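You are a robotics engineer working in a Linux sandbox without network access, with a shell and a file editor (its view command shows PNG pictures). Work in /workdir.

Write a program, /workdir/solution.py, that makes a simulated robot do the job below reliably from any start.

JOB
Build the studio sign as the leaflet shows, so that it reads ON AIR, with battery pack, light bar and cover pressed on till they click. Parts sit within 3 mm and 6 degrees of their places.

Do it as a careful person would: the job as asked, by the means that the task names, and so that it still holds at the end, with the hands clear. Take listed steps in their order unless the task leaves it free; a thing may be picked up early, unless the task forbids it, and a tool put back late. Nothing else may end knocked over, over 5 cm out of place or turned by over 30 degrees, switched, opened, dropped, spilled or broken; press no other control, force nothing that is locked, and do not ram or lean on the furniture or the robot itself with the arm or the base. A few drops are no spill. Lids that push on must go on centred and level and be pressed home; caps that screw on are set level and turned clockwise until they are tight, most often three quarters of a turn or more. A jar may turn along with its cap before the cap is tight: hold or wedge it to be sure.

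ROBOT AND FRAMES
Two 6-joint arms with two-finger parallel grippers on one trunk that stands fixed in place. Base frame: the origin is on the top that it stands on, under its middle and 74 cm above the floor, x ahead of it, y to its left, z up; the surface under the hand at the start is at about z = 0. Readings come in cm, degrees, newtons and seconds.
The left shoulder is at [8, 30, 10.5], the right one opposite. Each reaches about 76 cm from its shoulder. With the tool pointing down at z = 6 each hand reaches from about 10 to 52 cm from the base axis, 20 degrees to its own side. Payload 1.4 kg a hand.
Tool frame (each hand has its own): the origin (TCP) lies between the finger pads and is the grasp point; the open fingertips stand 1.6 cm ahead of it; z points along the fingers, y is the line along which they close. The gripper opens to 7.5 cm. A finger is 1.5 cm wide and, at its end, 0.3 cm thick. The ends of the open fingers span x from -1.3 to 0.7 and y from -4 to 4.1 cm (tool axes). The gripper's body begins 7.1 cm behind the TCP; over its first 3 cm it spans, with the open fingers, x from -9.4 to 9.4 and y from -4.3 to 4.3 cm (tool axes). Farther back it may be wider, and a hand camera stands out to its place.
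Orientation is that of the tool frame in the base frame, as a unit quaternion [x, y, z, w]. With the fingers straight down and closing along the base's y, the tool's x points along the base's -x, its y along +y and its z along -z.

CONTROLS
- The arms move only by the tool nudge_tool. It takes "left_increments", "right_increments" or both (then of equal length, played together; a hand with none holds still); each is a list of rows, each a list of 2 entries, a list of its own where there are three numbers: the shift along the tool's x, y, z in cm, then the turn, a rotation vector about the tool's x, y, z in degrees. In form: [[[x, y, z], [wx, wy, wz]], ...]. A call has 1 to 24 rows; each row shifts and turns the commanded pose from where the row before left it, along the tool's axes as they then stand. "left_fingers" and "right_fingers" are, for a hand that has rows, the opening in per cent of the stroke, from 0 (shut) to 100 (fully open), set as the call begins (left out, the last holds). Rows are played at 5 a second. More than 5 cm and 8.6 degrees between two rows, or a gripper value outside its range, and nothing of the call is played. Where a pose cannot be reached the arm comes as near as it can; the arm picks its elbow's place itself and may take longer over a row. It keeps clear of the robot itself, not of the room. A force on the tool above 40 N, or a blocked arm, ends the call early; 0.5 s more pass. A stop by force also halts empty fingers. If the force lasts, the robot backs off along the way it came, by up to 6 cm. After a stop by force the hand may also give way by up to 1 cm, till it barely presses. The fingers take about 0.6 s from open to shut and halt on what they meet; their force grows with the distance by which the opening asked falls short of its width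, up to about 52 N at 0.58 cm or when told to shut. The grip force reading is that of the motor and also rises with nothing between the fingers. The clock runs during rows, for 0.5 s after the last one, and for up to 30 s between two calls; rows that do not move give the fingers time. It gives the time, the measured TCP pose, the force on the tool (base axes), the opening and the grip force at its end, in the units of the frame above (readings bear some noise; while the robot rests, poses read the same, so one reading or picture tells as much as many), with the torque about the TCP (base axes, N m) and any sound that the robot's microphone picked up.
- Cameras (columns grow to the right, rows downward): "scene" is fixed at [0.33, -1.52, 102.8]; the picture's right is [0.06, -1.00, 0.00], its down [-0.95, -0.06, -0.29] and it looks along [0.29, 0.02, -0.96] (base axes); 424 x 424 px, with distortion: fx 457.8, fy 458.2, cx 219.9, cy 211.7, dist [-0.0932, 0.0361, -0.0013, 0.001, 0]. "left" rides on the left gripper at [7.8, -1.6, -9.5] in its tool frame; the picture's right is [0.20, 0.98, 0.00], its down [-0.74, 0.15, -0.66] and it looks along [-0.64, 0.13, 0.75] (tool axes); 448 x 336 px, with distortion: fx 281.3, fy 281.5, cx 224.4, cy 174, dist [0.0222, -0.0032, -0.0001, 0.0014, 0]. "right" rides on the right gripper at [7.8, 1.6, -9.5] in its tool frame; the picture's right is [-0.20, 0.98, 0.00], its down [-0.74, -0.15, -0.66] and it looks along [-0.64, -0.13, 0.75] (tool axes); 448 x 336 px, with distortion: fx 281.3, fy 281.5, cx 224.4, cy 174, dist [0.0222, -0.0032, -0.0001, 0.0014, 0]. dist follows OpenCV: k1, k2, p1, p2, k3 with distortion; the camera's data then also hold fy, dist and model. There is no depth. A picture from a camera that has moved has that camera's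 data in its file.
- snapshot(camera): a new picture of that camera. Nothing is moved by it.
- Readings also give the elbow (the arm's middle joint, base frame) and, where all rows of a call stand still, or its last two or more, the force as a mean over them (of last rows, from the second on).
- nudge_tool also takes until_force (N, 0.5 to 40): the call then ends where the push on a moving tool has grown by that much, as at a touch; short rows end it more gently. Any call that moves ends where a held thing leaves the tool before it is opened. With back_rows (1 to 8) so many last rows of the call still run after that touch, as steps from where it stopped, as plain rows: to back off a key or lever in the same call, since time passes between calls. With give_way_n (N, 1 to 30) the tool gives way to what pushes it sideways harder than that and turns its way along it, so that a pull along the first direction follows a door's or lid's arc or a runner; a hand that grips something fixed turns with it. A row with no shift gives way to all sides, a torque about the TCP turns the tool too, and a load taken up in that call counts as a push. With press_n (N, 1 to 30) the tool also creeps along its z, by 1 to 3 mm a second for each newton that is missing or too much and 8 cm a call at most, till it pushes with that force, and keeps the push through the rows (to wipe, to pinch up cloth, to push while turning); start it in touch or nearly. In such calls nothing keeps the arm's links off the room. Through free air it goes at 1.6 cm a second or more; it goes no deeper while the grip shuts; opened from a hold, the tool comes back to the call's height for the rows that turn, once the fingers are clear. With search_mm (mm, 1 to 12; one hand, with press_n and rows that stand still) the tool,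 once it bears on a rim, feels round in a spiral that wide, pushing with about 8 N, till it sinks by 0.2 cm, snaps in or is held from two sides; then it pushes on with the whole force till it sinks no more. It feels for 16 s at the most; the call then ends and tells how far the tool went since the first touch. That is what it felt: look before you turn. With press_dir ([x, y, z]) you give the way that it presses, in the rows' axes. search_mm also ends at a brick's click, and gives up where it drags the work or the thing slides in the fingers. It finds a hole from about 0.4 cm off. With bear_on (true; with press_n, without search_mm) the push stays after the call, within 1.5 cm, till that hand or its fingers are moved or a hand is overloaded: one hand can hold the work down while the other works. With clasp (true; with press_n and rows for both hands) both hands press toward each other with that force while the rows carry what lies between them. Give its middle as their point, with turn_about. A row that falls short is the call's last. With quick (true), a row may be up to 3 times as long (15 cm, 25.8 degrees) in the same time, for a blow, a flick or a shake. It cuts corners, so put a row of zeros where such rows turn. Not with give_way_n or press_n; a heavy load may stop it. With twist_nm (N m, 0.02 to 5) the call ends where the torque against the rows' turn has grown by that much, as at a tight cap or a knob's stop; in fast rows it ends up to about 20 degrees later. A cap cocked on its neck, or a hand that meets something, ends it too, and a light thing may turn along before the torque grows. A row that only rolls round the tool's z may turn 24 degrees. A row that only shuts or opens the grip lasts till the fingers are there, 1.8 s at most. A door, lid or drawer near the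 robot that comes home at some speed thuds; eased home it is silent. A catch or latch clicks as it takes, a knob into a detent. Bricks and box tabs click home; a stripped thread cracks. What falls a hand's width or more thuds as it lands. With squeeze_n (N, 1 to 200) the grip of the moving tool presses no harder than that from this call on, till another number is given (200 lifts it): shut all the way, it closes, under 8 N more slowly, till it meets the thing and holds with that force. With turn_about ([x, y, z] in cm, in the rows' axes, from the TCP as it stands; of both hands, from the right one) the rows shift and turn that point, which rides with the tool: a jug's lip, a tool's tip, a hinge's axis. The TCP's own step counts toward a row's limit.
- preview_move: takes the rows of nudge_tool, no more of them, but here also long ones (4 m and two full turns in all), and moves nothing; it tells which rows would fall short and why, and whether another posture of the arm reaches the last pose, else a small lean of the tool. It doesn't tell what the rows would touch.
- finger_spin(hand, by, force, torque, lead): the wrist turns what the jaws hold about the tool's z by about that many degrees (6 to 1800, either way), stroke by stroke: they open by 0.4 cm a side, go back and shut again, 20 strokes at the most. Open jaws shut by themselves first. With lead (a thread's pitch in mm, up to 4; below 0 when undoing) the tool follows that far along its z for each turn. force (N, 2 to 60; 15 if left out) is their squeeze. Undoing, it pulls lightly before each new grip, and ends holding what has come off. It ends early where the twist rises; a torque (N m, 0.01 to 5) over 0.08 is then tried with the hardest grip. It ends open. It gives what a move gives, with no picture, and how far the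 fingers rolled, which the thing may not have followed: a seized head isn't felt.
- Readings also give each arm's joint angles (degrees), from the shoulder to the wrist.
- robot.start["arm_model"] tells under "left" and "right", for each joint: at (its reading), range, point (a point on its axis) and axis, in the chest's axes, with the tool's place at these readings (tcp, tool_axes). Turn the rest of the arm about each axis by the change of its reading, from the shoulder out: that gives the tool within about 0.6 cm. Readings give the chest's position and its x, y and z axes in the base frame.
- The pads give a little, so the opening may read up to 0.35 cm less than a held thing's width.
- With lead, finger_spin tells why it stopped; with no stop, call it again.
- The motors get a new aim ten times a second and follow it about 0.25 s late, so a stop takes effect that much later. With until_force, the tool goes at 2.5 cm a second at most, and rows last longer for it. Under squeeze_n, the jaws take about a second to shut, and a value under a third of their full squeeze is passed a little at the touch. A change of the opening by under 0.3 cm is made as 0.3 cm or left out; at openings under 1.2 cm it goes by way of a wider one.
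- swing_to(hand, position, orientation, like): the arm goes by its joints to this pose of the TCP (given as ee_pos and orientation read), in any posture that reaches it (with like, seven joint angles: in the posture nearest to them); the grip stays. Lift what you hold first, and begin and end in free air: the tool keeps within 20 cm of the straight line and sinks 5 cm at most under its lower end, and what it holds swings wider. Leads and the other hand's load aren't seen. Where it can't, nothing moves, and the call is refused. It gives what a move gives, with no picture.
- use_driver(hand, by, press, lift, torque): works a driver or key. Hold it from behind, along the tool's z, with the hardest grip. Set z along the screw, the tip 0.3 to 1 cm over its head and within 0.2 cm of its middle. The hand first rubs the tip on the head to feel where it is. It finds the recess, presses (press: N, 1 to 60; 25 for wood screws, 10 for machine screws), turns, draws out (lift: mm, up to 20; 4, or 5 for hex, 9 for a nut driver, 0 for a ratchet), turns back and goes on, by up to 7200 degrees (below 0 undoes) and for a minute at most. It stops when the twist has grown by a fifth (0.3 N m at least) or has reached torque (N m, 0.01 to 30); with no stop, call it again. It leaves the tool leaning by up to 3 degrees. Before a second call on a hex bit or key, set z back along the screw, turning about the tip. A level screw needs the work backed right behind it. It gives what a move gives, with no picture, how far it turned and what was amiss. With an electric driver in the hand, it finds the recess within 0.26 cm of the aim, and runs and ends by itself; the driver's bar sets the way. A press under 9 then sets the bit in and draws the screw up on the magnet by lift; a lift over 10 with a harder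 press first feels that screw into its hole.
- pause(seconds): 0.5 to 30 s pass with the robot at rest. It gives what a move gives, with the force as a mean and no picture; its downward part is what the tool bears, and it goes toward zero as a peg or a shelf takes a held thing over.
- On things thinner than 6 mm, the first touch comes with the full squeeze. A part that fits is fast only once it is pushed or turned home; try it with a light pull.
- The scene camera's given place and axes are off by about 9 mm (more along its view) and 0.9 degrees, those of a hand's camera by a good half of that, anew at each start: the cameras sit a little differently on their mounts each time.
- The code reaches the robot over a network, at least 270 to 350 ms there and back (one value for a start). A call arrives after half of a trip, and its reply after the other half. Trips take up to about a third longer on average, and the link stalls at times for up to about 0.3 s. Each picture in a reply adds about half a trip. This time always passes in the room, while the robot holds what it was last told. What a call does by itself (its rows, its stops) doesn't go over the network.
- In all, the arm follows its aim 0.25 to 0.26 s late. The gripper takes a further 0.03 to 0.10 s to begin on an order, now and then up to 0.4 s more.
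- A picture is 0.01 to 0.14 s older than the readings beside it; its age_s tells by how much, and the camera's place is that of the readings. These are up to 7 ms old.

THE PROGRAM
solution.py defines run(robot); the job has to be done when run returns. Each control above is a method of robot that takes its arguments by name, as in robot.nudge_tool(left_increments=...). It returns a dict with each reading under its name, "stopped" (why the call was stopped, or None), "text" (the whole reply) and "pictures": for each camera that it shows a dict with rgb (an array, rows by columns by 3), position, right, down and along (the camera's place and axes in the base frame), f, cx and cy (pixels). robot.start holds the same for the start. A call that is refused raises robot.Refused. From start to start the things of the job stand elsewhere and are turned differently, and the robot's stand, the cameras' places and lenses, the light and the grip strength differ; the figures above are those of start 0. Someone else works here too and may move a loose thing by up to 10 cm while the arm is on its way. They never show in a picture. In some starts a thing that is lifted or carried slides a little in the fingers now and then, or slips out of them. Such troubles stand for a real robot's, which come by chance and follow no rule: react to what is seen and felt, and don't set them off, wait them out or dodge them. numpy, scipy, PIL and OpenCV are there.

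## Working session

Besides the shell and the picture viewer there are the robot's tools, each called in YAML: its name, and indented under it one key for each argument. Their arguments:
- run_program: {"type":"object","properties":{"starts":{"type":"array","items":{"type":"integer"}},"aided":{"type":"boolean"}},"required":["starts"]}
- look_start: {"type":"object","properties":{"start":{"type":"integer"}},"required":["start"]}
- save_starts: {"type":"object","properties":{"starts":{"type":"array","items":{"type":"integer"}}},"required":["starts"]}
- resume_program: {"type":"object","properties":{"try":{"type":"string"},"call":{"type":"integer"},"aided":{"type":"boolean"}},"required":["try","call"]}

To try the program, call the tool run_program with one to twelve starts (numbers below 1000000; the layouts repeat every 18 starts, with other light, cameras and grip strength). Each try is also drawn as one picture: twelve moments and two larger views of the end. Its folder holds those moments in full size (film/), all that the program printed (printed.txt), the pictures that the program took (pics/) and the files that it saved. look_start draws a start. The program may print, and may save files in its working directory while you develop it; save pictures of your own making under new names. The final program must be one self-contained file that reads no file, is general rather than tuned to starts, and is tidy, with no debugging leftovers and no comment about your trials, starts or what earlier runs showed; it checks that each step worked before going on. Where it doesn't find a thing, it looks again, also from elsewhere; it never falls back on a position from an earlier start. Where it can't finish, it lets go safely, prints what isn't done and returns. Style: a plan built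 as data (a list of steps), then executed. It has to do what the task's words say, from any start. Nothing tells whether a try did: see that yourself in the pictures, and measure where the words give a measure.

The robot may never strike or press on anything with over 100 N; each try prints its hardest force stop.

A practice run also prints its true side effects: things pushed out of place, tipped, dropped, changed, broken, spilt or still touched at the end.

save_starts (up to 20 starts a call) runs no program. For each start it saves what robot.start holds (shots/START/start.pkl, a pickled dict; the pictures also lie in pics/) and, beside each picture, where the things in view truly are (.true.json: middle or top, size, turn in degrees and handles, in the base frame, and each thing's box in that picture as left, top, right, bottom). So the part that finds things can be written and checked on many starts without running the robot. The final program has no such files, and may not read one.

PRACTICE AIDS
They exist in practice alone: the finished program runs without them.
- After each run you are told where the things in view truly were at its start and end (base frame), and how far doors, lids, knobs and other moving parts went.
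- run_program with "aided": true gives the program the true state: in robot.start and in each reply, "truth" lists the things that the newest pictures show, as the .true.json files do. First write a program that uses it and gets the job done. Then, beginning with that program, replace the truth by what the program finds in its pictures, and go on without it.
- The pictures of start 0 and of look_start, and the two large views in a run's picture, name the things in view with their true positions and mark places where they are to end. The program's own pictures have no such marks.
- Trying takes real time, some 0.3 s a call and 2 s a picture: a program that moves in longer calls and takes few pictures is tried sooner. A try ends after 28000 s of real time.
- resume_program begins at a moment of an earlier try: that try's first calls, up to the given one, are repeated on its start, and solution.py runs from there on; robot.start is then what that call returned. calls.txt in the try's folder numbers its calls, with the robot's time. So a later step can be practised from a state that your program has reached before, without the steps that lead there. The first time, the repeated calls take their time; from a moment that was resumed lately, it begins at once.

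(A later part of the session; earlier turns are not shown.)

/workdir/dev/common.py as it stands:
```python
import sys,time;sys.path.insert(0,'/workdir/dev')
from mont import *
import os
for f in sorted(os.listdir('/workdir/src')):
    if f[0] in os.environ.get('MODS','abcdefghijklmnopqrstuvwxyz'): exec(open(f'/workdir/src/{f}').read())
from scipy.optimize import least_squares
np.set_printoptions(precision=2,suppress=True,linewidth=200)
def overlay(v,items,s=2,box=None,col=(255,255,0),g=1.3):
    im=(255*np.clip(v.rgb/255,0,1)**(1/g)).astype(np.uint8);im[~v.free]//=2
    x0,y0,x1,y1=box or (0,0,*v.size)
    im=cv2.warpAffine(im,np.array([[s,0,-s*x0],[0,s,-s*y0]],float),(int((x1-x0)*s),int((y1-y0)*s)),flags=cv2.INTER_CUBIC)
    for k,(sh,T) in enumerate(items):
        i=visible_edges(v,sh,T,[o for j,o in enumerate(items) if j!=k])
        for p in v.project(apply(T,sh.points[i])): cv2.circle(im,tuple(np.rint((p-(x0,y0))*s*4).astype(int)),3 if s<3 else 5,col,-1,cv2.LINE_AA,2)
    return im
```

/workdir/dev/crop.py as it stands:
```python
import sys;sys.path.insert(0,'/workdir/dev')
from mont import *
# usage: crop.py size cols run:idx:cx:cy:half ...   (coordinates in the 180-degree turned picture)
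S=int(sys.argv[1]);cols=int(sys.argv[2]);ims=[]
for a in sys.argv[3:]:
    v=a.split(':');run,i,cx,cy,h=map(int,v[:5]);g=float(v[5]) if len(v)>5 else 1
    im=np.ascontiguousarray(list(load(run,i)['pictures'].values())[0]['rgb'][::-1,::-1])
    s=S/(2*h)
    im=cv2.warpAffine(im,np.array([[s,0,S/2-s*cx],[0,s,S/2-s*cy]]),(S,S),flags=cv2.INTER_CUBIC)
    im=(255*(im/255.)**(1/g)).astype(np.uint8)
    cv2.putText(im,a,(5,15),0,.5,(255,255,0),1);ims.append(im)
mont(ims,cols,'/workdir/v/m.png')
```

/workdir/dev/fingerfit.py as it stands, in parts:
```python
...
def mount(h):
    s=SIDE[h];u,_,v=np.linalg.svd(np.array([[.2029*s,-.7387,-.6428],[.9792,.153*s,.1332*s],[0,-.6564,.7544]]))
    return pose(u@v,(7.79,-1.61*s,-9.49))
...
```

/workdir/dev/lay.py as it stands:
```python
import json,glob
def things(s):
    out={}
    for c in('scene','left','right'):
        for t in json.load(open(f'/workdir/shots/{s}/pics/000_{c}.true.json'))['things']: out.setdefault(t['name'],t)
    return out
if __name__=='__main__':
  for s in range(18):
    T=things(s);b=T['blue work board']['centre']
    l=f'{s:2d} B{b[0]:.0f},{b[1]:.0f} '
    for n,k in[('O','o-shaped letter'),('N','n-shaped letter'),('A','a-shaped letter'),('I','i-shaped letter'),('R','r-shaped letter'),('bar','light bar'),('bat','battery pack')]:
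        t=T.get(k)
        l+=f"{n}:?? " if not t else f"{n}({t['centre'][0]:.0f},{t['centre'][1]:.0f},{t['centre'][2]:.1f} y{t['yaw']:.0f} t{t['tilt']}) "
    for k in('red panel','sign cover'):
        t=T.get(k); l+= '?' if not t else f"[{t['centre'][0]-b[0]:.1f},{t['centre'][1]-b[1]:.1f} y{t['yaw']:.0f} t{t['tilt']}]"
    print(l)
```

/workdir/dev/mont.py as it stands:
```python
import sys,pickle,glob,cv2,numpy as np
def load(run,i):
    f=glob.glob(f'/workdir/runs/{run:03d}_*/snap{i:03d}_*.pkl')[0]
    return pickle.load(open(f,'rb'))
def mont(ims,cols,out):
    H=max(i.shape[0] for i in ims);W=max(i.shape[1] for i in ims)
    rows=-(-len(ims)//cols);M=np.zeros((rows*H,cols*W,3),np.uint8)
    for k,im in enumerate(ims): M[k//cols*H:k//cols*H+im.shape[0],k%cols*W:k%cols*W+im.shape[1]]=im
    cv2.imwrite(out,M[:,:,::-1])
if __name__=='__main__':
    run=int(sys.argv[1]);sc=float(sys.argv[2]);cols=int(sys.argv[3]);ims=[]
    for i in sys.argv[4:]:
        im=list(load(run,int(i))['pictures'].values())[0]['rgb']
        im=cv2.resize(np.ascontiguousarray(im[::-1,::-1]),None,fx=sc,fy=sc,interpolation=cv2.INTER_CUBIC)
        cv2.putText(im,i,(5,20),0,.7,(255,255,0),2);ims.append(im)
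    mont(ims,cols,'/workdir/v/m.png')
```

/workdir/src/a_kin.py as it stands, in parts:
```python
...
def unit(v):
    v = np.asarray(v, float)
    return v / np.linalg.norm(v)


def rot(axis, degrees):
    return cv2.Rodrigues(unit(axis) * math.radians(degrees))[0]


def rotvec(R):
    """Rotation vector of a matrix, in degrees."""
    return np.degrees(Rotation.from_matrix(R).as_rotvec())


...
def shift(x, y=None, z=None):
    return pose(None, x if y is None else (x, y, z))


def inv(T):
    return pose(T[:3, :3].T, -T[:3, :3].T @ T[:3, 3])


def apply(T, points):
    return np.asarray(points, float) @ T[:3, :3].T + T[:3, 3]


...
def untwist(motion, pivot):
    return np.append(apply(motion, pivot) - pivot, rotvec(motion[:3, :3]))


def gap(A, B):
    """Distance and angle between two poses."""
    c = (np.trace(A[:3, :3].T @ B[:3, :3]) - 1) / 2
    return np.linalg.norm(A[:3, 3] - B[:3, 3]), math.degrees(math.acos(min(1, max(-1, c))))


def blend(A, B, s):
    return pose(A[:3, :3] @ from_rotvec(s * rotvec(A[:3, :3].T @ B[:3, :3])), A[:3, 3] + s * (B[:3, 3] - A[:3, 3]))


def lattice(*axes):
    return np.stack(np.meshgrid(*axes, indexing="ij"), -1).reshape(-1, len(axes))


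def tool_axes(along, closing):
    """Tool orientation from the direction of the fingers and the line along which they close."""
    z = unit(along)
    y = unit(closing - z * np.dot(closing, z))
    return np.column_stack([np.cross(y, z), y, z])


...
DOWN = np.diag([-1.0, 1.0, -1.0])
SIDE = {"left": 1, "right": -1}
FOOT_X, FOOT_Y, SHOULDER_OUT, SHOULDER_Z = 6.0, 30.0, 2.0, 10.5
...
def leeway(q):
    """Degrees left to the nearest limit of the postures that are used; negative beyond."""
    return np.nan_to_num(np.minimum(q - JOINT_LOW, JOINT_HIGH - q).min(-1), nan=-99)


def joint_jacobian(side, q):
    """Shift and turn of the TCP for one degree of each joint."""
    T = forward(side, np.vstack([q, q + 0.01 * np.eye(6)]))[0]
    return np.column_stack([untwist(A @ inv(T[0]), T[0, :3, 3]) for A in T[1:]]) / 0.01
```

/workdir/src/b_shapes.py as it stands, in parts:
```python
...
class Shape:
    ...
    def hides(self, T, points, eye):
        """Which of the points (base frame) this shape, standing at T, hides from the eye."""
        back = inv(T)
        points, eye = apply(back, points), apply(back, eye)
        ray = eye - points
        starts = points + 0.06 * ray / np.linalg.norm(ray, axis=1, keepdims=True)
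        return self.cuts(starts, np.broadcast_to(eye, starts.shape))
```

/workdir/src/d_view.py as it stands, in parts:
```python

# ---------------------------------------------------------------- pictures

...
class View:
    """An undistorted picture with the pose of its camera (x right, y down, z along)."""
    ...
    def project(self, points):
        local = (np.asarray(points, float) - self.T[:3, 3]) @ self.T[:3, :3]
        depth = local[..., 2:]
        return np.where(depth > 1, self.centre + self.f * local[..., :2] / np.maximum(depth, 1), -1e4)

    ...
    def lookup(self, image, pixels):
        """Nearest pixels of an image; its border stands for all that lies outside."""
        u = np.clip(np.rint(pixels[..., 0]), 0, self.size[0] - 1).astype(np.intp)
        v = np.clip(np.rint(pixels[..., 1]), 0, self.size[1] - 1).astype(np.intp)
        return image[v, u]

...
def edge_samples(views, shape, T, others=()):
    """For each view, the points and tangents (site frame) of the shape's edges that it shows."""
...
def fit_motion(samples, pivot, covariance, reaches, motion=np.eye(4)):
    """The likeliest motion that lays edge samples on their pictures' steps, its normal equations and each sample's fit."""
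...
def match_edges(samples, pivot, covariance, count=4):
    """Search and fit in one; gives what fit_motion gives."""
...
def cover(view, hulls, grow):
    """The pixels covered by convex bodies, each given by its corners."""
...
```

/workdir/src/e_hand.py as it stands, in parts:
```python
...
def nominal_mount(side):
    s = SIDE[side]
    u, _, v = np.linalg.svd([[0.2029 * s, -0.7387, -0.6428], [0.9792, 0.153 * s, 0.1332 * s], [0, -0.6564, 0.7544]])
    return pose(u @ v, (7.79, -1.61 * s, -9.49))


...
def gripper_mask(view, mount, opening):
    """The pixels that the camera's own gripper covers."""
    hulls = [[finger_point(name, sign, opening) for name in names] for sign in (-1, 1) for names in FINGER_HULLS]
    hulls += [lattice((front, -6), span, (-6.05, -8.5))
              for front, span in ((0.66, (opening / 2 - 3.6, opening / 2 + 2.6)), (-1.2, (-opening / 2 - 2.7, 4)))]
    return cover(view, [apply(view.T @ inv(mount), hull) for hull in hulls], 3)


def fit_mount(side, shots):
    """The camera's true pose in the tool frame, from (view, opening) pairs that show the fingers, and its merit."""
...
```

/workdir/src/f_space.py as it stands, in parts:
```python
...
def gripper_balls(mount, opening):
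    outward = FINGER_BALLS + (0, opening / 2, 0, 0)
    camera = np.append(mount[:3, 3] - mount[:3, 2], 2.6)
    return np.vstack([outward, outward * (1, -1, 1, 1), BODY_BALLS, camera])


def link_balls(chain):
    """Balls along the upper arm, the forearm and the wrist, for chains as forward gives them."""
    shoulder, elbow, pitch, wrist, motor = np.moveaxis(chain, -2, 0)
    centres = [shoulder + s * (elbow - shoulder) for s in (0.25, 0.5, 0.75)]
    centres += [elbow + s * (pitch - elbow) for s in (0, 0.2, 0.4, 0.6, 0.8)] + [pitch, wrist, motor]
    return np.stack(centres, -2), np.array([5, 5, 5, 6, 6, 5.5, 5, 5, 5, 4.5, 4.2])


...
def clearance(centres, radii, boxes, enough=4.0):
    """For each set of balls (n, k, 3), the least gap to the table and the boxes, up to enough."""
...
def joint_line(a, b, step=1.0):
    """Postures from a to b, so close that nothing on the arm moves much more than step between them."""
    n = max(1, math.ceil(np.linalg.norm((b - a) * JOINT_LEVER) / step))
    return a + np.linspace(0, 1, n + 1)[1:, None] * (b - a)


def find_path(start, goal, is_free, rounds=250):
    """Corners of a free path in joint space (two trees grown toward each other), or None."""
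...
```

```bash
cd /workdir; cat > src/g_arm.py <<'E'


# ---------------------------------------------------------------- arms

class Trouble(Exception):
    """Something did not go as planned; the step may be tried again."""


class Calibration:
    """A Kalman filter over where the robot stands on the site and how far each joint is off its reading.

    Its state: the stand (x, y, turn), then for each arm six lasting offsets and six that fade as the arm moves.
    """

    LASTING = {"left": slice(3, 9), "right": slice(15, 21)}
    FADING = {"left": slice(9, 15), "right": slice(21, 27)}
    WANDER, FADE_TRAVEL = 0.3, 35.0
    MODEL_ERROR = np.diag([0.02, 0.02, 0.02, 0.05, 0.05, 0.05]) ** 2

    def __init__(self, stand):
        self.stand = stand
        self.state = np.zeros(27)
        self.covariance = np.diag([1.5, 1.5, 1.0] + ([2.2] * 6 + [self.WANDER] * 6) * 2) ** 2

    def base(self):
        return shift(*self.state[:2], 0) @ pose(rot(Z, self.state[2])) @ self.stand

    def offsets(self, side):
        return self.state[self.LASTING[side]] + self.state[self.FADING[side]]

    def forward(self, side, q):
        T, chain = forward(side, q + self.offsets(side))
        return self.base() @ T, apply(self.base(), chain)

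    def inverse(self, side, T):
        return inverse(side, inv(self.base()) @ T) - self.offsets(side)

    def moved(self, side, change):
        keep = np.ones(27)
        keep[self.FADING[side]] = math.exp(-np.linalg.norm(change * JOINT_LEVER) / self.FADE_TRAVEL)
        self.state *= keep
        self.covariance = self.covariance * np.outer(keep, keep) + np.diag((1 - keep ** 2) * self.WANDER ** 2)

    def jacobian(self, side, q, pivot):
        """The hand's twist about pivot for a change of the state."""
        J = np.zeros((6, 27))
        J[:2, :2] = np.eye(2)
        J[:, 2] = np.append(np.radians(np.cross(Z, pivot - (*self.state[:2], 0))), Z)
        T = self.forward(side, np.vstack([q, q + 0.01 * np.eye(6)]))[0]
        J[:, self.LASTING[side]] = J[:, self.FADING[side]] = np.column_stack(
            [untwist(A @ inv(T[0]), pivot) for A in T[1:]]) / 0.01
        return J

    def uncertainty(self, side, q, pivot):
        J = self.jacobian(side, q, pivot)
        return J @ self.covariance @ J.T + self.MODEL_ERROR

    def learn(self, side, q, pivot, H, g):
        """Takes in normal equations for the hand's twist about pivot."""
        J = self.jacobian(side, q, pivot)
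        soften = np.linalg.inv(np.eye(6) + H @ self.MODEL_ERROR)
        self.covariance = np.linalg.inv(np.linalg.inv(self.covariance) + J.T @ soften @ H @ J)
        self.state += self.covariance @ J.T @ soften @ g


STILL = [[0, 0, 0], [0, 0, 0]]
JOINT_JITTER = 0.12


class Arm:
    """One arm. Its joints stick until the command leads them by a certain band, so every move adds that lead."""

    def __init__(self, robot, side, calibration):
        self.robot, self.side, self.calibration = robot, side, calibration
        self.mount = nominal_mount(side)
        self.part, self.hold = None, None
        self.lead = np.zeros(6)
        self.q = np.delete(robot.start[side + "_joint angles"], 2)
        self.read(robot.start)

    def band(self):
        reach = np.linalg.norm(forward(self.side, self.q)[1][3, :2] - (FOOT_X, SIDE[self.side] * FOOT_Y))
        return np.array([0.36, 0.3 + 0.026 * reach, 0.8, 0.74, 0.76, 0.68])

    def note(self, q):
        self.calibration.moved(self.side, q - self.q)
        self.lead = np.clip(self.lead - (q - self.q), -self.band(), self.band())
        self.q = q

    def read(self, reply):
        self.reply = reply
        q = np.delete(reply[self.side + "_joint angles"], 2)
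        T = pose(Rotation.from_quat(reply[self.side + "_orientation"]).as_matrix(), reply[self.side + "_ee_pos"])
        weight = np.array([4, 4, 4, 0.5, 0.5, 0.5])
        A = weight[:, None] * joint_jacobian(self.side, q)
        miss = weight * untwist(T @ inv(forward(self.side, q)[0]), T[:3, 3])
        self.note(q + np.linalg.solve(A.T @ A + np.eye(6), A.T @ miss))
        self.opening = reply[self.side + "_opening"]

    def pose(self):
        return self.calibration.forward(self.side, self.q)[0]

    def joints(self, T):
        return self.calibration.inverse(self.side, T)

    def nudge(self, rows, opening=None, **options):
        if opening is not None:
            options[self.side + "_fingers"] = float(np.clip(100 * opening / STROKE, 0, 100))
        self.read(self.robot.nudge_tool(**{self.side + "_increments": rows}, **options))
        return self.reply

    def follow(self, postures, rest=0, **options):
        """Plays rows that take the joints through the postures; tells whether all of them were played."""
        aims = [self.q + self.lead]
        before, band = self.q, self.band()
        for q in postures:
            change = q - before
            aims.append(np.where(np.abs(change) > 0.01, q + np.sign(change) * band, aims[-1] + change))
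            before = q
        dense = aims[:1]
        for a, b in zip(aims, aims[1:]):
            distance, angle = gap(*forward(self.side, np.array([a, b]))[0])
            dense += list(np.linspace(a, b, 1 + max(1, math.ceil(max(distance / 4.7, angle / 8.2))))[1:])
        dense += dense[-1:] * rest
        for batch in np.array_split(np.arange(1, len(dense)), math.ceil((len(dense) - 1) / 24)):
            T = forward(self.side, np.array(dense[batch[0] - 1:batch[-1] + 1]))[0]
            steps = [inv(A) @ B for A, B in zip(T, T[1:])]
            self.lead = self.lead + dense[batch[-1]] - dense[batch[0] - 1]
            if self.nudge([[S[:3, 3].tolist(), rotvec(S[:3, :3]).tolist()] for S in steps], **options)["stopped"]:
                return False
        return True

    def sweep(self, corners, speed=3.2, **options):
        """Runs along a path in joint space, starting and ending gently."""
        line = np.vstack([self.q] + [joint_line(a, b, 0.5) for a, b in zip([self.q] + corners[1:], corners[1:])])
        T = forward(self.side, line)[0]
        cost = [max(d / speed, a / (2.1 * speed), 1e-6) for d, a in (gap(A, B) for A, B in zip(T, T[1:]))]
        clock = np.append(0, np.cumsum(cost))
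        n = math.ceil(clock[-1] + 2.5)
        pace = np.minimum(np.minimum(np.arange(1, n + 1) / 2, np.arange(n, 0, -1) / 3.5), 1)
        ticks = np.cumsum(pace) / pace.sum() * clock[-1]
        return self.follow(np.column_stack([np.interp(ticks, clock, joint) for joint in line.T]), rest=1, **options)

    def slide(self, goal, step=0.8, **options):
        """Takes the tool along a straight line."""
        start = self.pose()
        distance, angle = gap(start, goal)
        n = max(1, math.ceil(max(distance / step, angle / (4 * step))))
        postures = self.joints(np.array([blend(start, goal, (i + 1) / n) for i in range(n)]))
        if leeway(postures).min() < -2:
            raise Trouble("a straight move is out of reach")
        return self.follow(postures, **options)

    def settle(self, goal, points, tolerance, tries=6):
        """Brings points (tool frame) to where the goal pose has them, moving as few joints as will do."""
        for attempt in range(tries + 1):
            T = self.calibration.forward(self.side, np.vstack([self.q, self.q + 0.01 * np.eye(6)]))[0]
            places = np.array([apply(A, points).ravel() for A in T])
            miss = apply(goal, points).ravel() - places[0]
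            error = np.linalg.norm(miss.reshape(-1, 3), axis=1).max()
            if error < tolerance or attempt == tries:
                return error
            J = (places[1:] - places[0]).T / 0.01
            options = []
            for used in lattice(*[(0, 1)] * 6)[1:]:
                change = np.linalg.lstsq(J * used, miss, rcond=None)[0] * used
                options.append((((miss - J @ change) ** 2).sum() + ((JOINT_JITTER * J * used) ** 2).sum(), change))
            self.follow([self.q + min(options, key=lambda option: option[0])[1]], rest=1)

    def fingers(self, opening, **options):
        return self.nudge([STILL], opening, **options)

    def boxes(self):
        """The arm as obstacles."""
        T, chain = self.calibration.forward(self.side, self.q)
        found = [box((-9.9, -5, -9.6), (1.4, 5, -5.8), T), box((-8.2, -3.8, -19), (-0.6, 3.8, -9), T),
                 box((-1, -1.7, -13.7), (7.2, 1.7, -10.3), T), box((-2.4, -2.4, -3.6), (2.4, 2.4, 1.2), T @ self.mount)]
        found += [box((far, -wide, z - 2.6), (0.6, wide, z), T) for z, far, wide in
                  ((1.7, -3.2, self.opening / 2 + 0.75), (-0.9, -5.6, self.opening / 2 + 1.8),
                   (-3.5, -8, self.opening / 2 + 2.7))]
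        foot = chain[0] * (1, 1, 0)
        for a, b, r in ((foot, chain[0], 5), (chain[0], chain[1], 4.5), (chain[1], chain[2], 5), (chain[2], chain[3], 4),
                        (chain[3], chain[4], 3.5)):
            across = np.cross(Z, chain[2] - chain[0] + 1e-6)
            found.append(box((-r, -r, -r), (r, r, np.linalg.norm(b - a) + r), pose(tool_axes(b - a, across), a)))
        return found
E
python3 - <<'E'
exec(open('/workdir/dev/common.py').read())
for h,q in (('left',[16.78,-2.39,102.44,75.53,75.65,-52.67]),('right',[9.74,12.55,78.88,63.89,94.1,8.84])):
    print(np.linalg.norm(forward(h,np.array(q))[1][3,:2]-(6,SIDE[h]*30)))
for q in ([-80,-15,105,75,90,0],[-70,-25,110,75,90,0],[-80,-30,120,60,90,0]):
    T,c=forward('left',np.array(q,float));print(T[:3,3],c)
E
python3 dev/crop.py 500 3 3:13:240:215:100 3:11:90:185:45 3:11:335:140:45 3:10:80:295:45 3:10:380:265:45 3:12:190:245:130 3:9:275:220:65 3:5:300:265:120 3:7:400:220:70
```

```text
26.64049585848556
35.46846870221884
[ 9.76 51.31 17.65] [[ 6.35 31.97 10.5 ]
 [ 5.16 25.24 36.  ]
 [ 9.42 49.37 42.  ]
 [ 9.75 51.25 34.85]
 [10.59 56.01 36.15]]
[12.43 47.68 18.45] [[ 6.68 31.88 10.5 ]
 [ 2.87 21.4  34.43]
 [11.04 43.84 42.54]
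 [11.9  46.22 35.59]
 [13.51 50.63 37.3 ]]
[ 9.73 51.18 16.35] [[ 6.35 31.97 10.5 ]
 [ 4.06 18.97 33.36]
 [ 8.31 43.1  39.36]
 [ 8.95 46.74 32.95]
 [ 9.7  51.01 35.45]]
```

View /workdir/v/m.png

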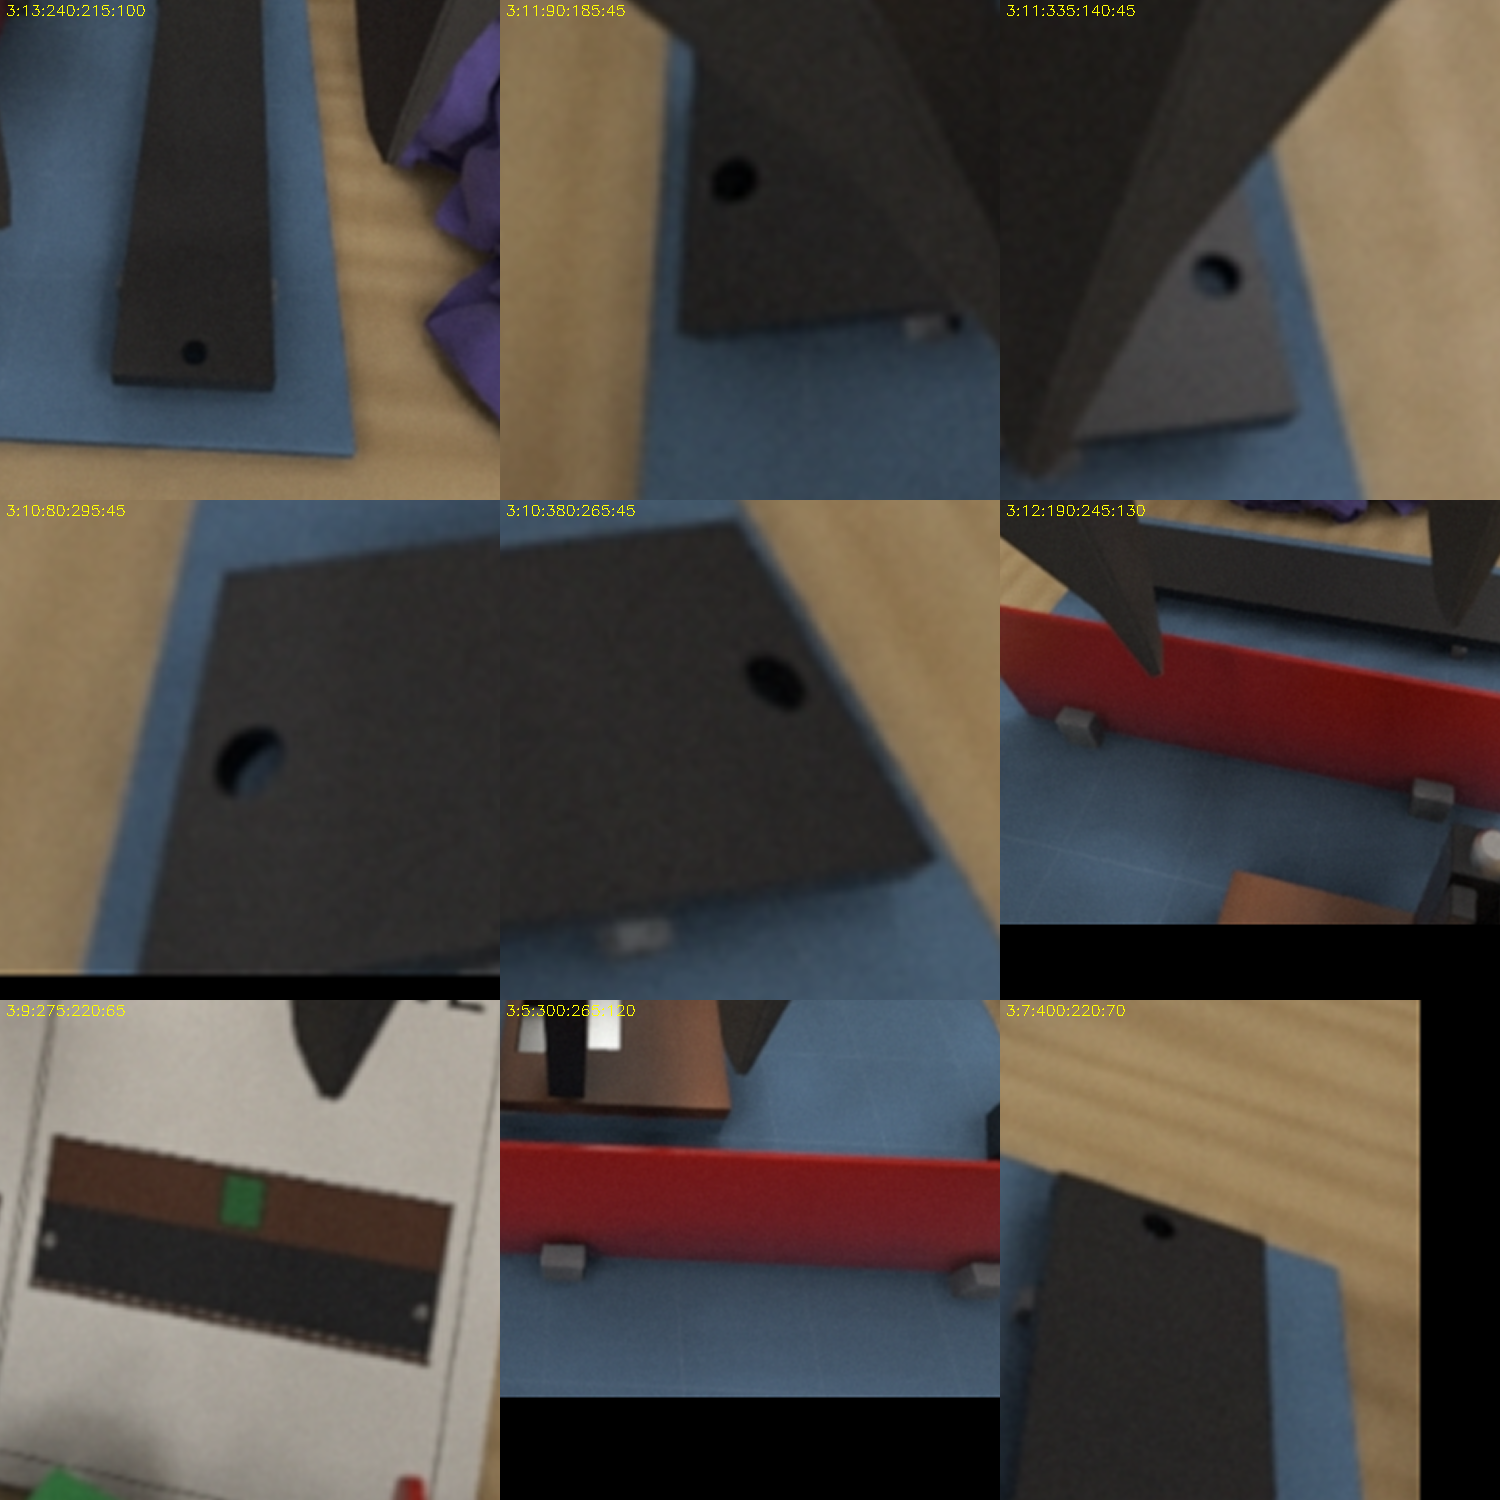

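```bash
cd /workdir; sed -i 's/return np.array(\[0.36, 0.3 + 0.026 \* reach, 0.8, 0.74, 0.76, 0.68\])/return np.array([0.36, max(0.5, 0.031 * reach), 0.8, 0.74, 0.76, 0.68])/' src/g_arm.py
cat > src/h_world.py <<'E'


# ---------------------------------------------------------------- the work space and travel through it

FIXTURES = ([box((-BOARD_HALF[0], -BOARD_HALF[1], -1), (*BOARD_HALF, BOARD_TOP)),
             box((PLINTH_X - PLINTH_HALF[0], -PLINTH_HALF[1], 0), (PLINTH_X + PLINTH_HALF[0], PLINTH_HALF[1], PLINTH_TOP))]
            + [box((-0.76, -0.99, 0), (0.76, 0.99, POST_TOP), shift(PANEL_X, s * 11.81, 0)) for s in (-1, 1)]
            + [box((-0.34, -0.34, 0), (0.34, 0.34, PIN_TOP), shift(PANEL_X, s * PIN_Y, 0)) for s in (-1, 1)]
            + [box((-1.21, -2.31, 0), (1.21, 2.31, SOCKET_TOP), shift(x, y, 0)) for x, y in SOCKETS]
            + [box((x - 0.9, -19.6, 0), (x + 0.9, -17, 2.6)) for x in (-7.5, 7.5)]
            + [box((x - 0.6, -32.6, 0), (x + 0.6, -26.4, 1.4)) for x in (-9, 9)])
ROBOT_FIXTURES = ([box((-5.5, -5.5, 0), (5.5, 5.5, 1)), box((-4, -4, 0), (4, 4, 6)), box((-2.5, -2.5, 0), (2.5, 2.5, 120))]
                  + [box((2, y - 10.5, 0), (10, y + 10.5, 1)) for y in (-FOOT_Y, FOOT_Y)])
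ABOVE_LOOSE_THINGS = 8.0


class World:
    """The arms, the parts and all that stands in the way, in the frame of the site."""

    def __init__(self, robot):
        self.calibration = Calibration(np.eye(4))
        self.arms = {side: Arm(robot, side, self.calibration) for side in SIDE}
        self.parts = {}
        self.surroundings = []

    def other(self, arm):
        return self.arms["left" if arm.side == "right" else "right"]

    def standing(self, skip=()):
        """The parts whose places are known and that no hand holds."""
        held = [arm.part for arm in self.arms.values()]
        return [part for part in self.parts.values() if part.pose is not None and part not in held and part not in skip]

    def obstacles(self, skip=()):
        base = self.calibration.base()
        return (FIXTURES + self.surroundings + [(base @ T, half) for T, half in ROBOT_FIXTURES]
                + [(part.pose @ T, half) for part in self.standing(skip) for T, half in part.boxes])

    def balls(self, arm, postures, opening, load=None):
        """Centres and radii of the balls that fill the hand, its load (balls in the tool frame) and the arm."""
        T, chain = self.calibration.forward(arm.side, postures)
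        hand = gripper_balls(arm.mount, opening)
        hand = hand if load is None else np.vstack([hand, load])
        links, radii = link_balls(chain)
        centres = hand[:, :3] @ T[:, :3, :3].transpose(0, 2, 1) + T[:, None, :3, 3]
        return np.concatenate([centres, links], 1), np.append(hand[:, 3], radii), T

    def own_clearance(self, arm, centres, radii):
        """The gap between a hand and its own arm's foot and upper arm."""
        hand, upper = centres[:, :-11], centres[:, -11:-8]
        foot = apply(self.calibration.base(), [(FOOT_X, SIDE[arm.side] * FOOT_Y, z) for z in (3, 9)])
        own = np.concatenate([upper, np.broadcast_to(foot, (len(centres), 2, 3))], 1)
        return (np.linalg.norm(hand[:, :, None] - own[:, None], axis=3) - radii[:-11, None] - 6).min((1, 2))

    def room(self, arm, postures, opening, obstacles, load=None):
        centres, radii, _ = self.balls(arm, postures, opening, load)
        return np.minimum(clearance(centres, radii, obstacles, 6), self.own_clearance(arm, centres, radii))

    def margin(self, arm, q):
        spread = self.calibration.uncertainty(arm.side, q, self.calibration.forward(arm.side, q)[0][:3, 3])
        return 1.3 + 1.3 * math.sqrt(np.linalg.eigvalsh(spread[:3, :3])[-1])

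    def load(self, arm):
        if arm.part is None:
            return None
        return np.column_stack([apply(arm.hold, arm.part.balls[:, :3]), arm.part.balls[:, 3]])

    def route(self, arm, goal):
        """A path that keeps its distance and, but for its ends, stays above the loose things; None if there is none."""
        obstacles, load = self.obstacles() + self.other(arm).boxes(), self.load(arm)
        margin = self.margin(arm, goal)

        def measure(postures):
            centres, radii, T = self.balls(arm, postures, arm.opening, load)
            room = np.minimum(clearance(centres, radii, obstacles, margin + 0.1), self.own_clearance(arm, centres, radii))
            return room, (centres[..., 2] - radii).min(1), T[:, :3, 3]

        ends = np.array([arm.q, goal])
        end_room, end_low, end_place = measure(ends)

        def is_free(postures):
            room, low, place = measure(postures)
            away = np.linalg.norm((postures[:, None] - ends) * JOINT_LEVER, axis=2)
            aside = np.linalg.norm((place[:, None] - end_place)[..., :2], axis=2)
            return ((room >= np.minimum(margin, (end_room - 0.15 + 0.15 * away).min(1)))
                    & (low >= np.minimum(ABOVE_LOOSE_THINGS, (end_low - 1.5 + 0.7 * aside).min(1))))

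        return find_path(arm.q, goal, is_free)

    def travel(self, arm, goal):
        """Goes to a posture; the other arm makes way if it must."""
        other = self.other(arm)
        blocked = self.room(arm, goal[None], arm.opening, other.boxes(), self.load(arm))[0] < 2
        path = None if blocked else self.route(arm, goal)
        if path is None and np.abs(other.q - PARKED).max() > 5 and np.abs(goal - PARKED).max() > 0:
            self.travel(other, PARKED)
            path = self.route(arm, goal)
        if path is None:
            raise Trouble(f"no free way for the {arm.side} arm")
        if not arm.sweep(path, 3.4 if arm.part is None else 2.6):
            raise Trouble(f"the {arm.side} arm was stopped on its way: {arm.reply['stopped']}")


PARKED = np.array([-75.0, -15, 104, 76, 90, 0])
E
cat > src/i_eyes.py <<'E'


# ---------------------------------------------------------------- looking

def corners(obstacle):
    T, half = obstacle
    return apply(T, lattice(*[(-h, h) for h in half]))


def blueness(rgb):
    r, g, b = np.moveaxis(rgb, -1, 0)
    return np.clip((np.minimum(b - r, 2 * (g - r)) / (r + g + b + 10) - 0.03) / 0.04, -1, 1)


def find_board(view):
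    """The board's pose in the frame of the view, from its colour; None if nothing like it is seen."""
    xs, ys = np.arange(-5, 80, 0.5), np.arange(-85, 85, 0.5)
    pixels = view.project(lattice(xs, ys, [BOARD_TOP])).reshape(len(xs), len(ys), 2)
    top_view = (view.lookup(blueness(view.rgb), pixels) * view.lookup(view.free, pixels)).astype(np.float32)
    best = (1500, None)
    for turn in range(-20, 21, 2):
        local = lattice(np.arange(-22, 22.1, 0.5), np.arange(-42, 42.1, 0.5), [0]) @ rot(Z, turn)
        beyond = (np.abs(local[:, :2]) - BOARD_HALF).max(1)
        plinth = (np.abs(local[:, :2] - (PLINTH_X, 0)) < PLINTH_HALF).all(1)
        template = np.where(plinth, -1, np.where(beyond < 0, 1, -1.0 * (beyond < 3))).reshape(89, 169)
        match = cv2.matchTemplate(top_view, template.astype(np.float32), cv2.TM_CCORR)
        i, j = np.unravel_index(match.argmax(), match.shape)
        if match[i, j] > best[0]:
            best = (match[i, j], pose(rot(Z, turn), (xs[i] + 22, ys[j] + 42, 0)))
    return best[1]


def tool_orientations():
    return np.array([rot(Z, turn) @ rot(Y, pitch) @ rot(X, roll) @ DOWN
                     for turn in range(0, 360, 15) for pitch in range(-42, 43, 12) for roll in range(-40, 41, 20)])


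ORIENTATIONS = tool_orientations()


class Eyes:
    """Takes pictures, ties them to the site and finds places to look from."""

    def __init__(self, robot, world):
        self.robot, self.world = robot, world
        self.scene_pose = None

    def occluders(self, skip=()):
        return [(SITE, np.eye(4))] + [(part.shape, part.pose) for part in self.world.standing(skip)] + [
            (arm.part.shape, arm.pose() @ arm.hold) for arm in self.world.arms.values()
            if arm.part is not None and arm.part not in skip]

    def hide_arms(self, view, arms, grow):
        view.free = view.free & ~cover(view, [corners(b) for arm in arms for b in arm.boxes()], grow)

    def find_site(self):
        """Finds the board in the scene picture, and from it where the robot stands."""
        view = View(self.robot.snapshot(camera="scene")["pictures"]["scene"])
        self.hide_arms(view, self.world.arms.values(), 4)
        board = find_board(view)
        if board is None:
            raise Trouble("the work board is not to be seen")
        given = view.T
        view.T = inv(board) @ given
        for spread in ([1, 1, 0.7, 0.7, 0.7, 1.5], [0.3, 0.3, 0.7, 0.7, 0.7, 0.4]):
            motion, _, _, fit = match_edges(edge_samples([view], SITE, np.eye(4)), np.zeros(3), np.diag(spread) ** 2)
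            view.T = inv(motion) @ view.T
        if fit.mean() < 0.3:
            raise Trouble("the work board is not clearly seen")
        self.scene_pose = view.T
        board = given @ inv(view.T)
        ray = board[:3, 3] - given[:3, 3]
        middle = given[:3, 3] - ray * given[2, 3] / ray[2]
        self.world.calibration.stand = inv(pose(rot(Z, rotvec(board[:3, :3])[2]), middle))
        return view

    def scene(self):
        view = View(self.robot.snapshot(camera="scene")["pictures"]["scene"])
        view.T = self.scene_pose
        self.hide_arms(view, self.world.arms.values(), 2)
        return view

    def calibrate_mount(self, arm):
        shots = []
        for opening in (4.5, 2.0, STROKE):
            arm.fingers(opening)
            shots.append((View(self.robot.snapshot(camera=arm.side)["pictures"][arm.side]), arm.opening))
        arm.mount, fit = fit_mount(arm.side, shots)
        return fit

    def look(self, arm):
        """A picture of the arm's camera, placed by the edges of the site, which also calibrates the arm."""
        view = View(self.robot.snapshot(camera=arm.side)["pictures"][arm.side])
        arm.note(inverse(arm.side, view.T @ inv(nominal_mount(arm.side))))
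        view.T = arm.pose() @ arm.mount
        view.free = view.frame & ~gripper_mask(view, arm.mount, arm.opening)
        self.hide_arms(view, [self.world.other(arm)], 2)
        view.fit = 0
        calibration, pivot = self.world.calibration, arm.pose()[:3, 3]
        spread = calibration.uncertainty(arm.side, arm.q, pivot)
        samples = edge_samples([view], SITE, np.eye(4), self.occluders()[1:])
        if len(samples[0][1]) >= 25:
            predicted = view.T
            motion = match_edges(samples, pivot, spread)[0]
            view.T = inv(motion) @ predicted
            samples = edge_samples([view], SITE, np.eye(4), self.occluders()[1:])
            view.T = predicted
            motion, H, g, fit = fit_motion(samples, pivot, spread, (2, 2), motion)
            view.fit = fit.mean() if len(fit) >= 25 else 0
            if view.fit > 0.33:
                calibration.learn(arm.side, arm.q, pivot, H, -g)
                view.T = inv(motion) @ predicted
        return view

    def in_sight(self, eye, points, skip=()):
        """The share of the points that nothing known hides from the eye."""
        hidden = np.zeros(len(points), bool)
        for shape, T in self.occluders(skip) + self.world.screens:
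            hidden |= shape.hides(T, points, eye)
        return 1 - hidden.mean()

    def vantage(self, arms, points, distance, dislike, skip=(), keep_clear=()):
        """The arm and posture that best show the points; dislike rates lines of sight (unit vectors, n by 3)."""
        target = np.mean(points, 0)
        options = []
        for arm in arms:
            cameras = ORIENTATIONS @ arm.mount[:3, :3]
            for scale, row in lattice((1, 1.25, 1.6, 2.1), (-0.18, -0.38)):
                sight = cameras @ unit((0, row, 1))
                T = np.tile(np.eye(4), (len(sight), 1, 1))
                T[:, :3, :3] = ORIENTATIONS
                T[:, :3, 3] = target - scale * distance * sight - ORIENTATIONS @ arm.mount[:3, 3]
                q = arm.joints(T)
                cost = (dislike(sight) + 2.5 * math.log(scale) + np.linalg.norm((q - arm.q) * JOINT_LEVER, axis=1) / 80)
                usable = (leeway(q) > 3) & (T[:, 2, 3] > ABOVE_LOOSE_THINGS + 1.6)
                options += [(c, arm, posture) for c, posture in zip(cost[usable], q[usable])]
        options.sort(key=lambda option: option[0])
        obstacles = self.world.obstacles() + list(keep_clear)
        best = (math.inf, None, None)
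        for cost, arm, q in options[:500]:
            if cost >= best[0]:
                break
            centres, radii, T = self.world.balls(arm, q[None], arm.opening)
            if ((centres[0, :, 2] - radii).min() < ABOVE_LOOSE_THINGS
                    or self.world.room(arm, q[None], arm.opening, obstacles)[0] < self.world.margin(arm, q) + 0.3):
                continue
            camera = T[0] @ arm.mount
            local = apply(inv(camera), points)
            u, v = local[:, 0] / local[:, 2], local[:, 1] / local[:, 2]
            framed = (np.abs(u) < 0.72) & (v > -0.56) & ((v < -0.06) | (np.abs(u) < 0.15) & (v < 0.3))
            cost += 4 * (1 - framed.mean()) + 6 * (1 - self.in_sight(camera[:3, 3], points, skip))
            if cost < best[0]:
                best = (cost, arm, q)
        return best[1:]
E
sed -i 's/        self.surroundings = \[\]/        self.surroundings, self.screens = [], []/' src/h_world.py
cat > /tmp/t.py <<'E'
exec(open('/workdir/dev/common.py').read())
from lay import things
ims=[]
for s in range(18):
    st=pickle.load(open(f'/workdir/shots/{s}/start.pkl','rb'))
    class R:
        start=st
        def snapshot(self,camera): return {'pictures':st['pictures']}
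    w=World(R());e=Eyes(R(),w);t=time.time()
    try: v=e.find_site()
    except Trouble as x: print(s,x);continue
    b=inv(w.calibration.stand);print(s,b[:2,3]-things(s)['blue work board']['centre'][:2],rotvec(b[:3,:3])[2].round(1),round(time.time()-t,1))
    ims.append(overlay(v,[(SITE,np.eye(4))],1))
mont(ims[2:14],4,'/workdir/v/m.png')
E
python3 /tmp/t.py
```

```text
0 [-0.02  0.18] 0.9 0.3
1 [-0.26 -0.33] 0.7 0.2
2 [-0.55 -0.61] -0.6 0.2
3 [ 0.31 -1.68] -0.1 0.2
4 [-2.1   0.41] -0.6 0.2
5 [-0.71  0.34] -1.0 0.2
6 [ 1.11 -1.57] -0.1 0.2
7 [-1.07  0.02] 0.3 0.2
8 [0.82 1.29] 0.8 0.2
9 [ 0.82 -0.21] 0.1 0.2
10 [-1.19  0.44] -0.3 0.2
11 [ 0.07 -1.01] -0.0 0.2
12 [ 0.11 -0.01] -0.0 0.2
13 [-2.3   1.12] 0.1 0.2
14 [1.35 0.72] 0.1 0.2
15 [-2.07  1.7 ] -0.5 0.2
16 [-0.93 -0.61] -0.4 0.2
17 [ 0.28 -1.69] -1.0 0.2
```

```bash
cd /workdir; cat > /tmp/t.py <<'E'
exec(open('/workdir/dev/common.py').read())
for s in range(0,18,3):
    st=pickle.load(open(f'/workdir/shots/{s}/start.pkl','rb'));print(st['left_joint angles'],st['right_joint angles'],st['left_ee_pos'],st['right_ee_pos'])
for q in ([0,25,76,79,90,0],[0,12,70,84,90,0],[0,5,76,80,90,0],[0,-15,92,80,90,0],[0,-20,96,80,90,0],[-75,-20,96,80,90,0]):
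    T,c=forward('left',np.array(q,float));print(q,T[:3,3],T[:3,2],c[1])
print(json.load(open('shots/3/pics/000_scene.true.json'))['things'][4] if (json:=__import__('json')) else 0)
E
python3 /tmp/t.py
```

```text
[0.7, 25.2, 0.0, 76.7, 78.7, 89.2, 0.9] [0.5, 25.9, 0.0, 73.7, 81.5, 89.1, 0.8] [39.8, 29.29, 11.23] [39.83, -29.4, 12.15]
[0.7, 25.1, 0.0, 76.7, 78.9, 89.0, 0.9] [0.6, 25.9, 0.0, 73.7, 81.6, 89.3, 0.9] [39.69, 29.25, 11.3] [39.78, -29.4, 12.13]
[0.6, 25.1, 0.0, 76.7, 78.9, 89.2, 1.0] [0.5, 25.7, 0.0, 73.8, 81.3, 89.1, 0.5] [39.71, 29.32, 11.33] [39.84, -29.42, 12.18]
[0.6, 25.0, 0.0, 76.7, 78.9, 89.2, 0.9] [0.6, 25.8, 0.0, 73.7, 81.5, 89.4, 1.1] [39.73, 29.32, 11.36] [39.83, -29.39, 12.21]
[0.6, 25.2, 0.0, 76.2, 79.2, 89.1, 0.9] [0.5, 25.9, 0.0, 73.6, 81.5, 89.2, -0.6] [39.76, 29.32, 11.45] [39.82, -29.52, 12.19]
[0.6, 25.1, 0.0, 76.7, 78.7, 89.3, 1.1] [0.6, 25.8, 0.0, 73.9, 81.3, 89.2, 1.0] [39.82, 29.33, 11.28] [39.81, -29.36, 12.07]
[0, 25, 76, 79, 90, 0] [39.95 30.   11.61] [ 0.  0. -1.] [19.16 30.   34.43]
[0, 12, 70, 84, 90, 0] [38.46 30.   21.29] [ 0.24  0.   -0.97] [13.49 30.   36.32]
[0, 5, 76, 80, 90, 0] [37.22 30.   22.41] [ 0.33  0.   -0.95] [10.3 30.  36.8]
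[0, -15, 92, 80, 90, 0] [29.03 30.   23.52] [ 0.39  0.   -0.92] [ 1.17 30.   36.  ]
[0, -20, 96, 80, 90, 0] [27.05 30.   23.31] [ 0.41  0.   -0.91] [-1.03 30.   35.31]
[-75, -20, 96, 80, 90, 0] [11.45 50.33 23.31] [ 0.11  0.39 -0.91] [ 4.18 23.21 35.31]
{'name': 'r-shaped letter', 'centre': [17.3, 25.1, 0.6], 'size': [3.3, 1.2, 5.8], 'yaw': 77.0, 'tilt': 91, 'foot_top_z': [0.0, 1.2], 'box': [119, 240, 136, 265]}
```

```bash
cd /workdir; cat > dev/rec.py <<'E'

# ---- development only
import pickle,time,sys
np.set_printoptions(precision=2,suppress=True,linewidth=200)
_n=[0]
_View_init=View.__init__
def _init(self,picture):
    _View_init(self,picture);self.picture=picture
View.__init__=_init
def keep(view,tag,**more):
    d=dict(picture=view.picture,T=view.T,free=np.packbits(view.free),tag=tag,fit=getattr(view,'fit',0),**more)
    pickle.dump(d,open(f'v{_n[0]:03d}.pkl','wb'));_n[0]+=1
E
cat > dev/e5.py <<'E'
def toward(az,el,w=1):
    d=rot(Z,az)@rot(Y,el)@X
    return lambda s: w*4*(1-s@d)*2
def run(robot):
    w=World(robot);e=Eyes(robot,w)
    for arm in w.arms.values():
        arm.sweep([arm.q,np.array([0,12,70,84,90,0.]),np.array([0,-20,96,80,90,0.]),PARKED])
        print('mount',e.calibrate_mount(arm),untwist(arm.mount@inv(nominal_mount(arm.side)),arm.mount[:3,3]))
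    v=e.find_site();truth={t['name']:t for t in robot.snapshot(camera='scene')['truth']}
    for t in robot.start['truth']: truth.setdefault(t['name'],t)
    b=np.array(truth['blue work board']['centre'])*(1,1,0);keep(v,'scene',truth=truth)
    w.surroundings=[box((-.2,-24,0),(15,24,30),pose(rot(Y,27),(16,0,0))),box((36,-150,0),(50,150,100)),box((7,37,0),(20,120,7.5)),box((14,52,0),(40,120,28)),box((-16,-62,0),(14,-37,15)),box((-11.4,-18.8,0),(11.4,-17.8,9.2))]
    def view(arms,pts,dist,dis,tag):
        t=time.time();arm,q=e.vantage(arms,np.array(pts,float),dist,dis);t1=time.time()
        if arm is None: print(tag,'no vantage');return
        try: w.travel(arm,q)
        except Trouble as x: print(tag,x);return
        t2=time.time();P=arm.pose();v=e.look(arm);keep(v,tag,side=arm.side,q=arm.q,mount=arm.mount,opening=arm.opening)
        print(tag,arm.side[0],'%.1f %.1f %.1f'%(t1-t,t2-t1,time.time()-t2),'dq',np.abs(arm.q-q).max().round(1),'fit %.2f'%v.fit,untwist(v.T@inv(P@arm.mount),P[:3,3]))
        return unit(np.mean(pts,0)-v.T[:3,3])
    pl=lattice((-11,-2),(-10,10),[3.2])
    for side in SIDE:
        arm=w.arms[side];s=SIDE[side]
        view([arm],pl,34,toward(-60*s,55),'cal')
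        view([arm],pl+(0,8*s,0),28,toward(10*s,55),'cal')
    for name in [f'{c}-shaped letter' for c in 'onair']+['light bar','battery pack','red panel','sign cover']:
        if name not in truth: print('no',name);continue
        c=np.array(truth[name]['centre'])-b;big=max(truth[name]['size'])>10
        pts=c+lattice((-1.5,1.5),(-1.5,1.5),[0]);d=26 if big else 16
        flat=truth[name]['tilt']>45
        s0=view(list(w.arms.values()),pts,d,lambda s:8*(s[:,2]+(.95 if flat else .7))**2*3,name)
        if s0 is not None: view(list(w.arms.values()),pts,d,lambda s:8*(s[:,2]+.7)**2*3+3*np.abs(s[:,:2]@unit(s0[:2])),name)
    print(w.calibration.state);print(inv(w.calibration.base())[:3,3]-b)
E
cat src/*.py dev/rec.py dev/e5.py > solution.py
```

```text
(no output)
```

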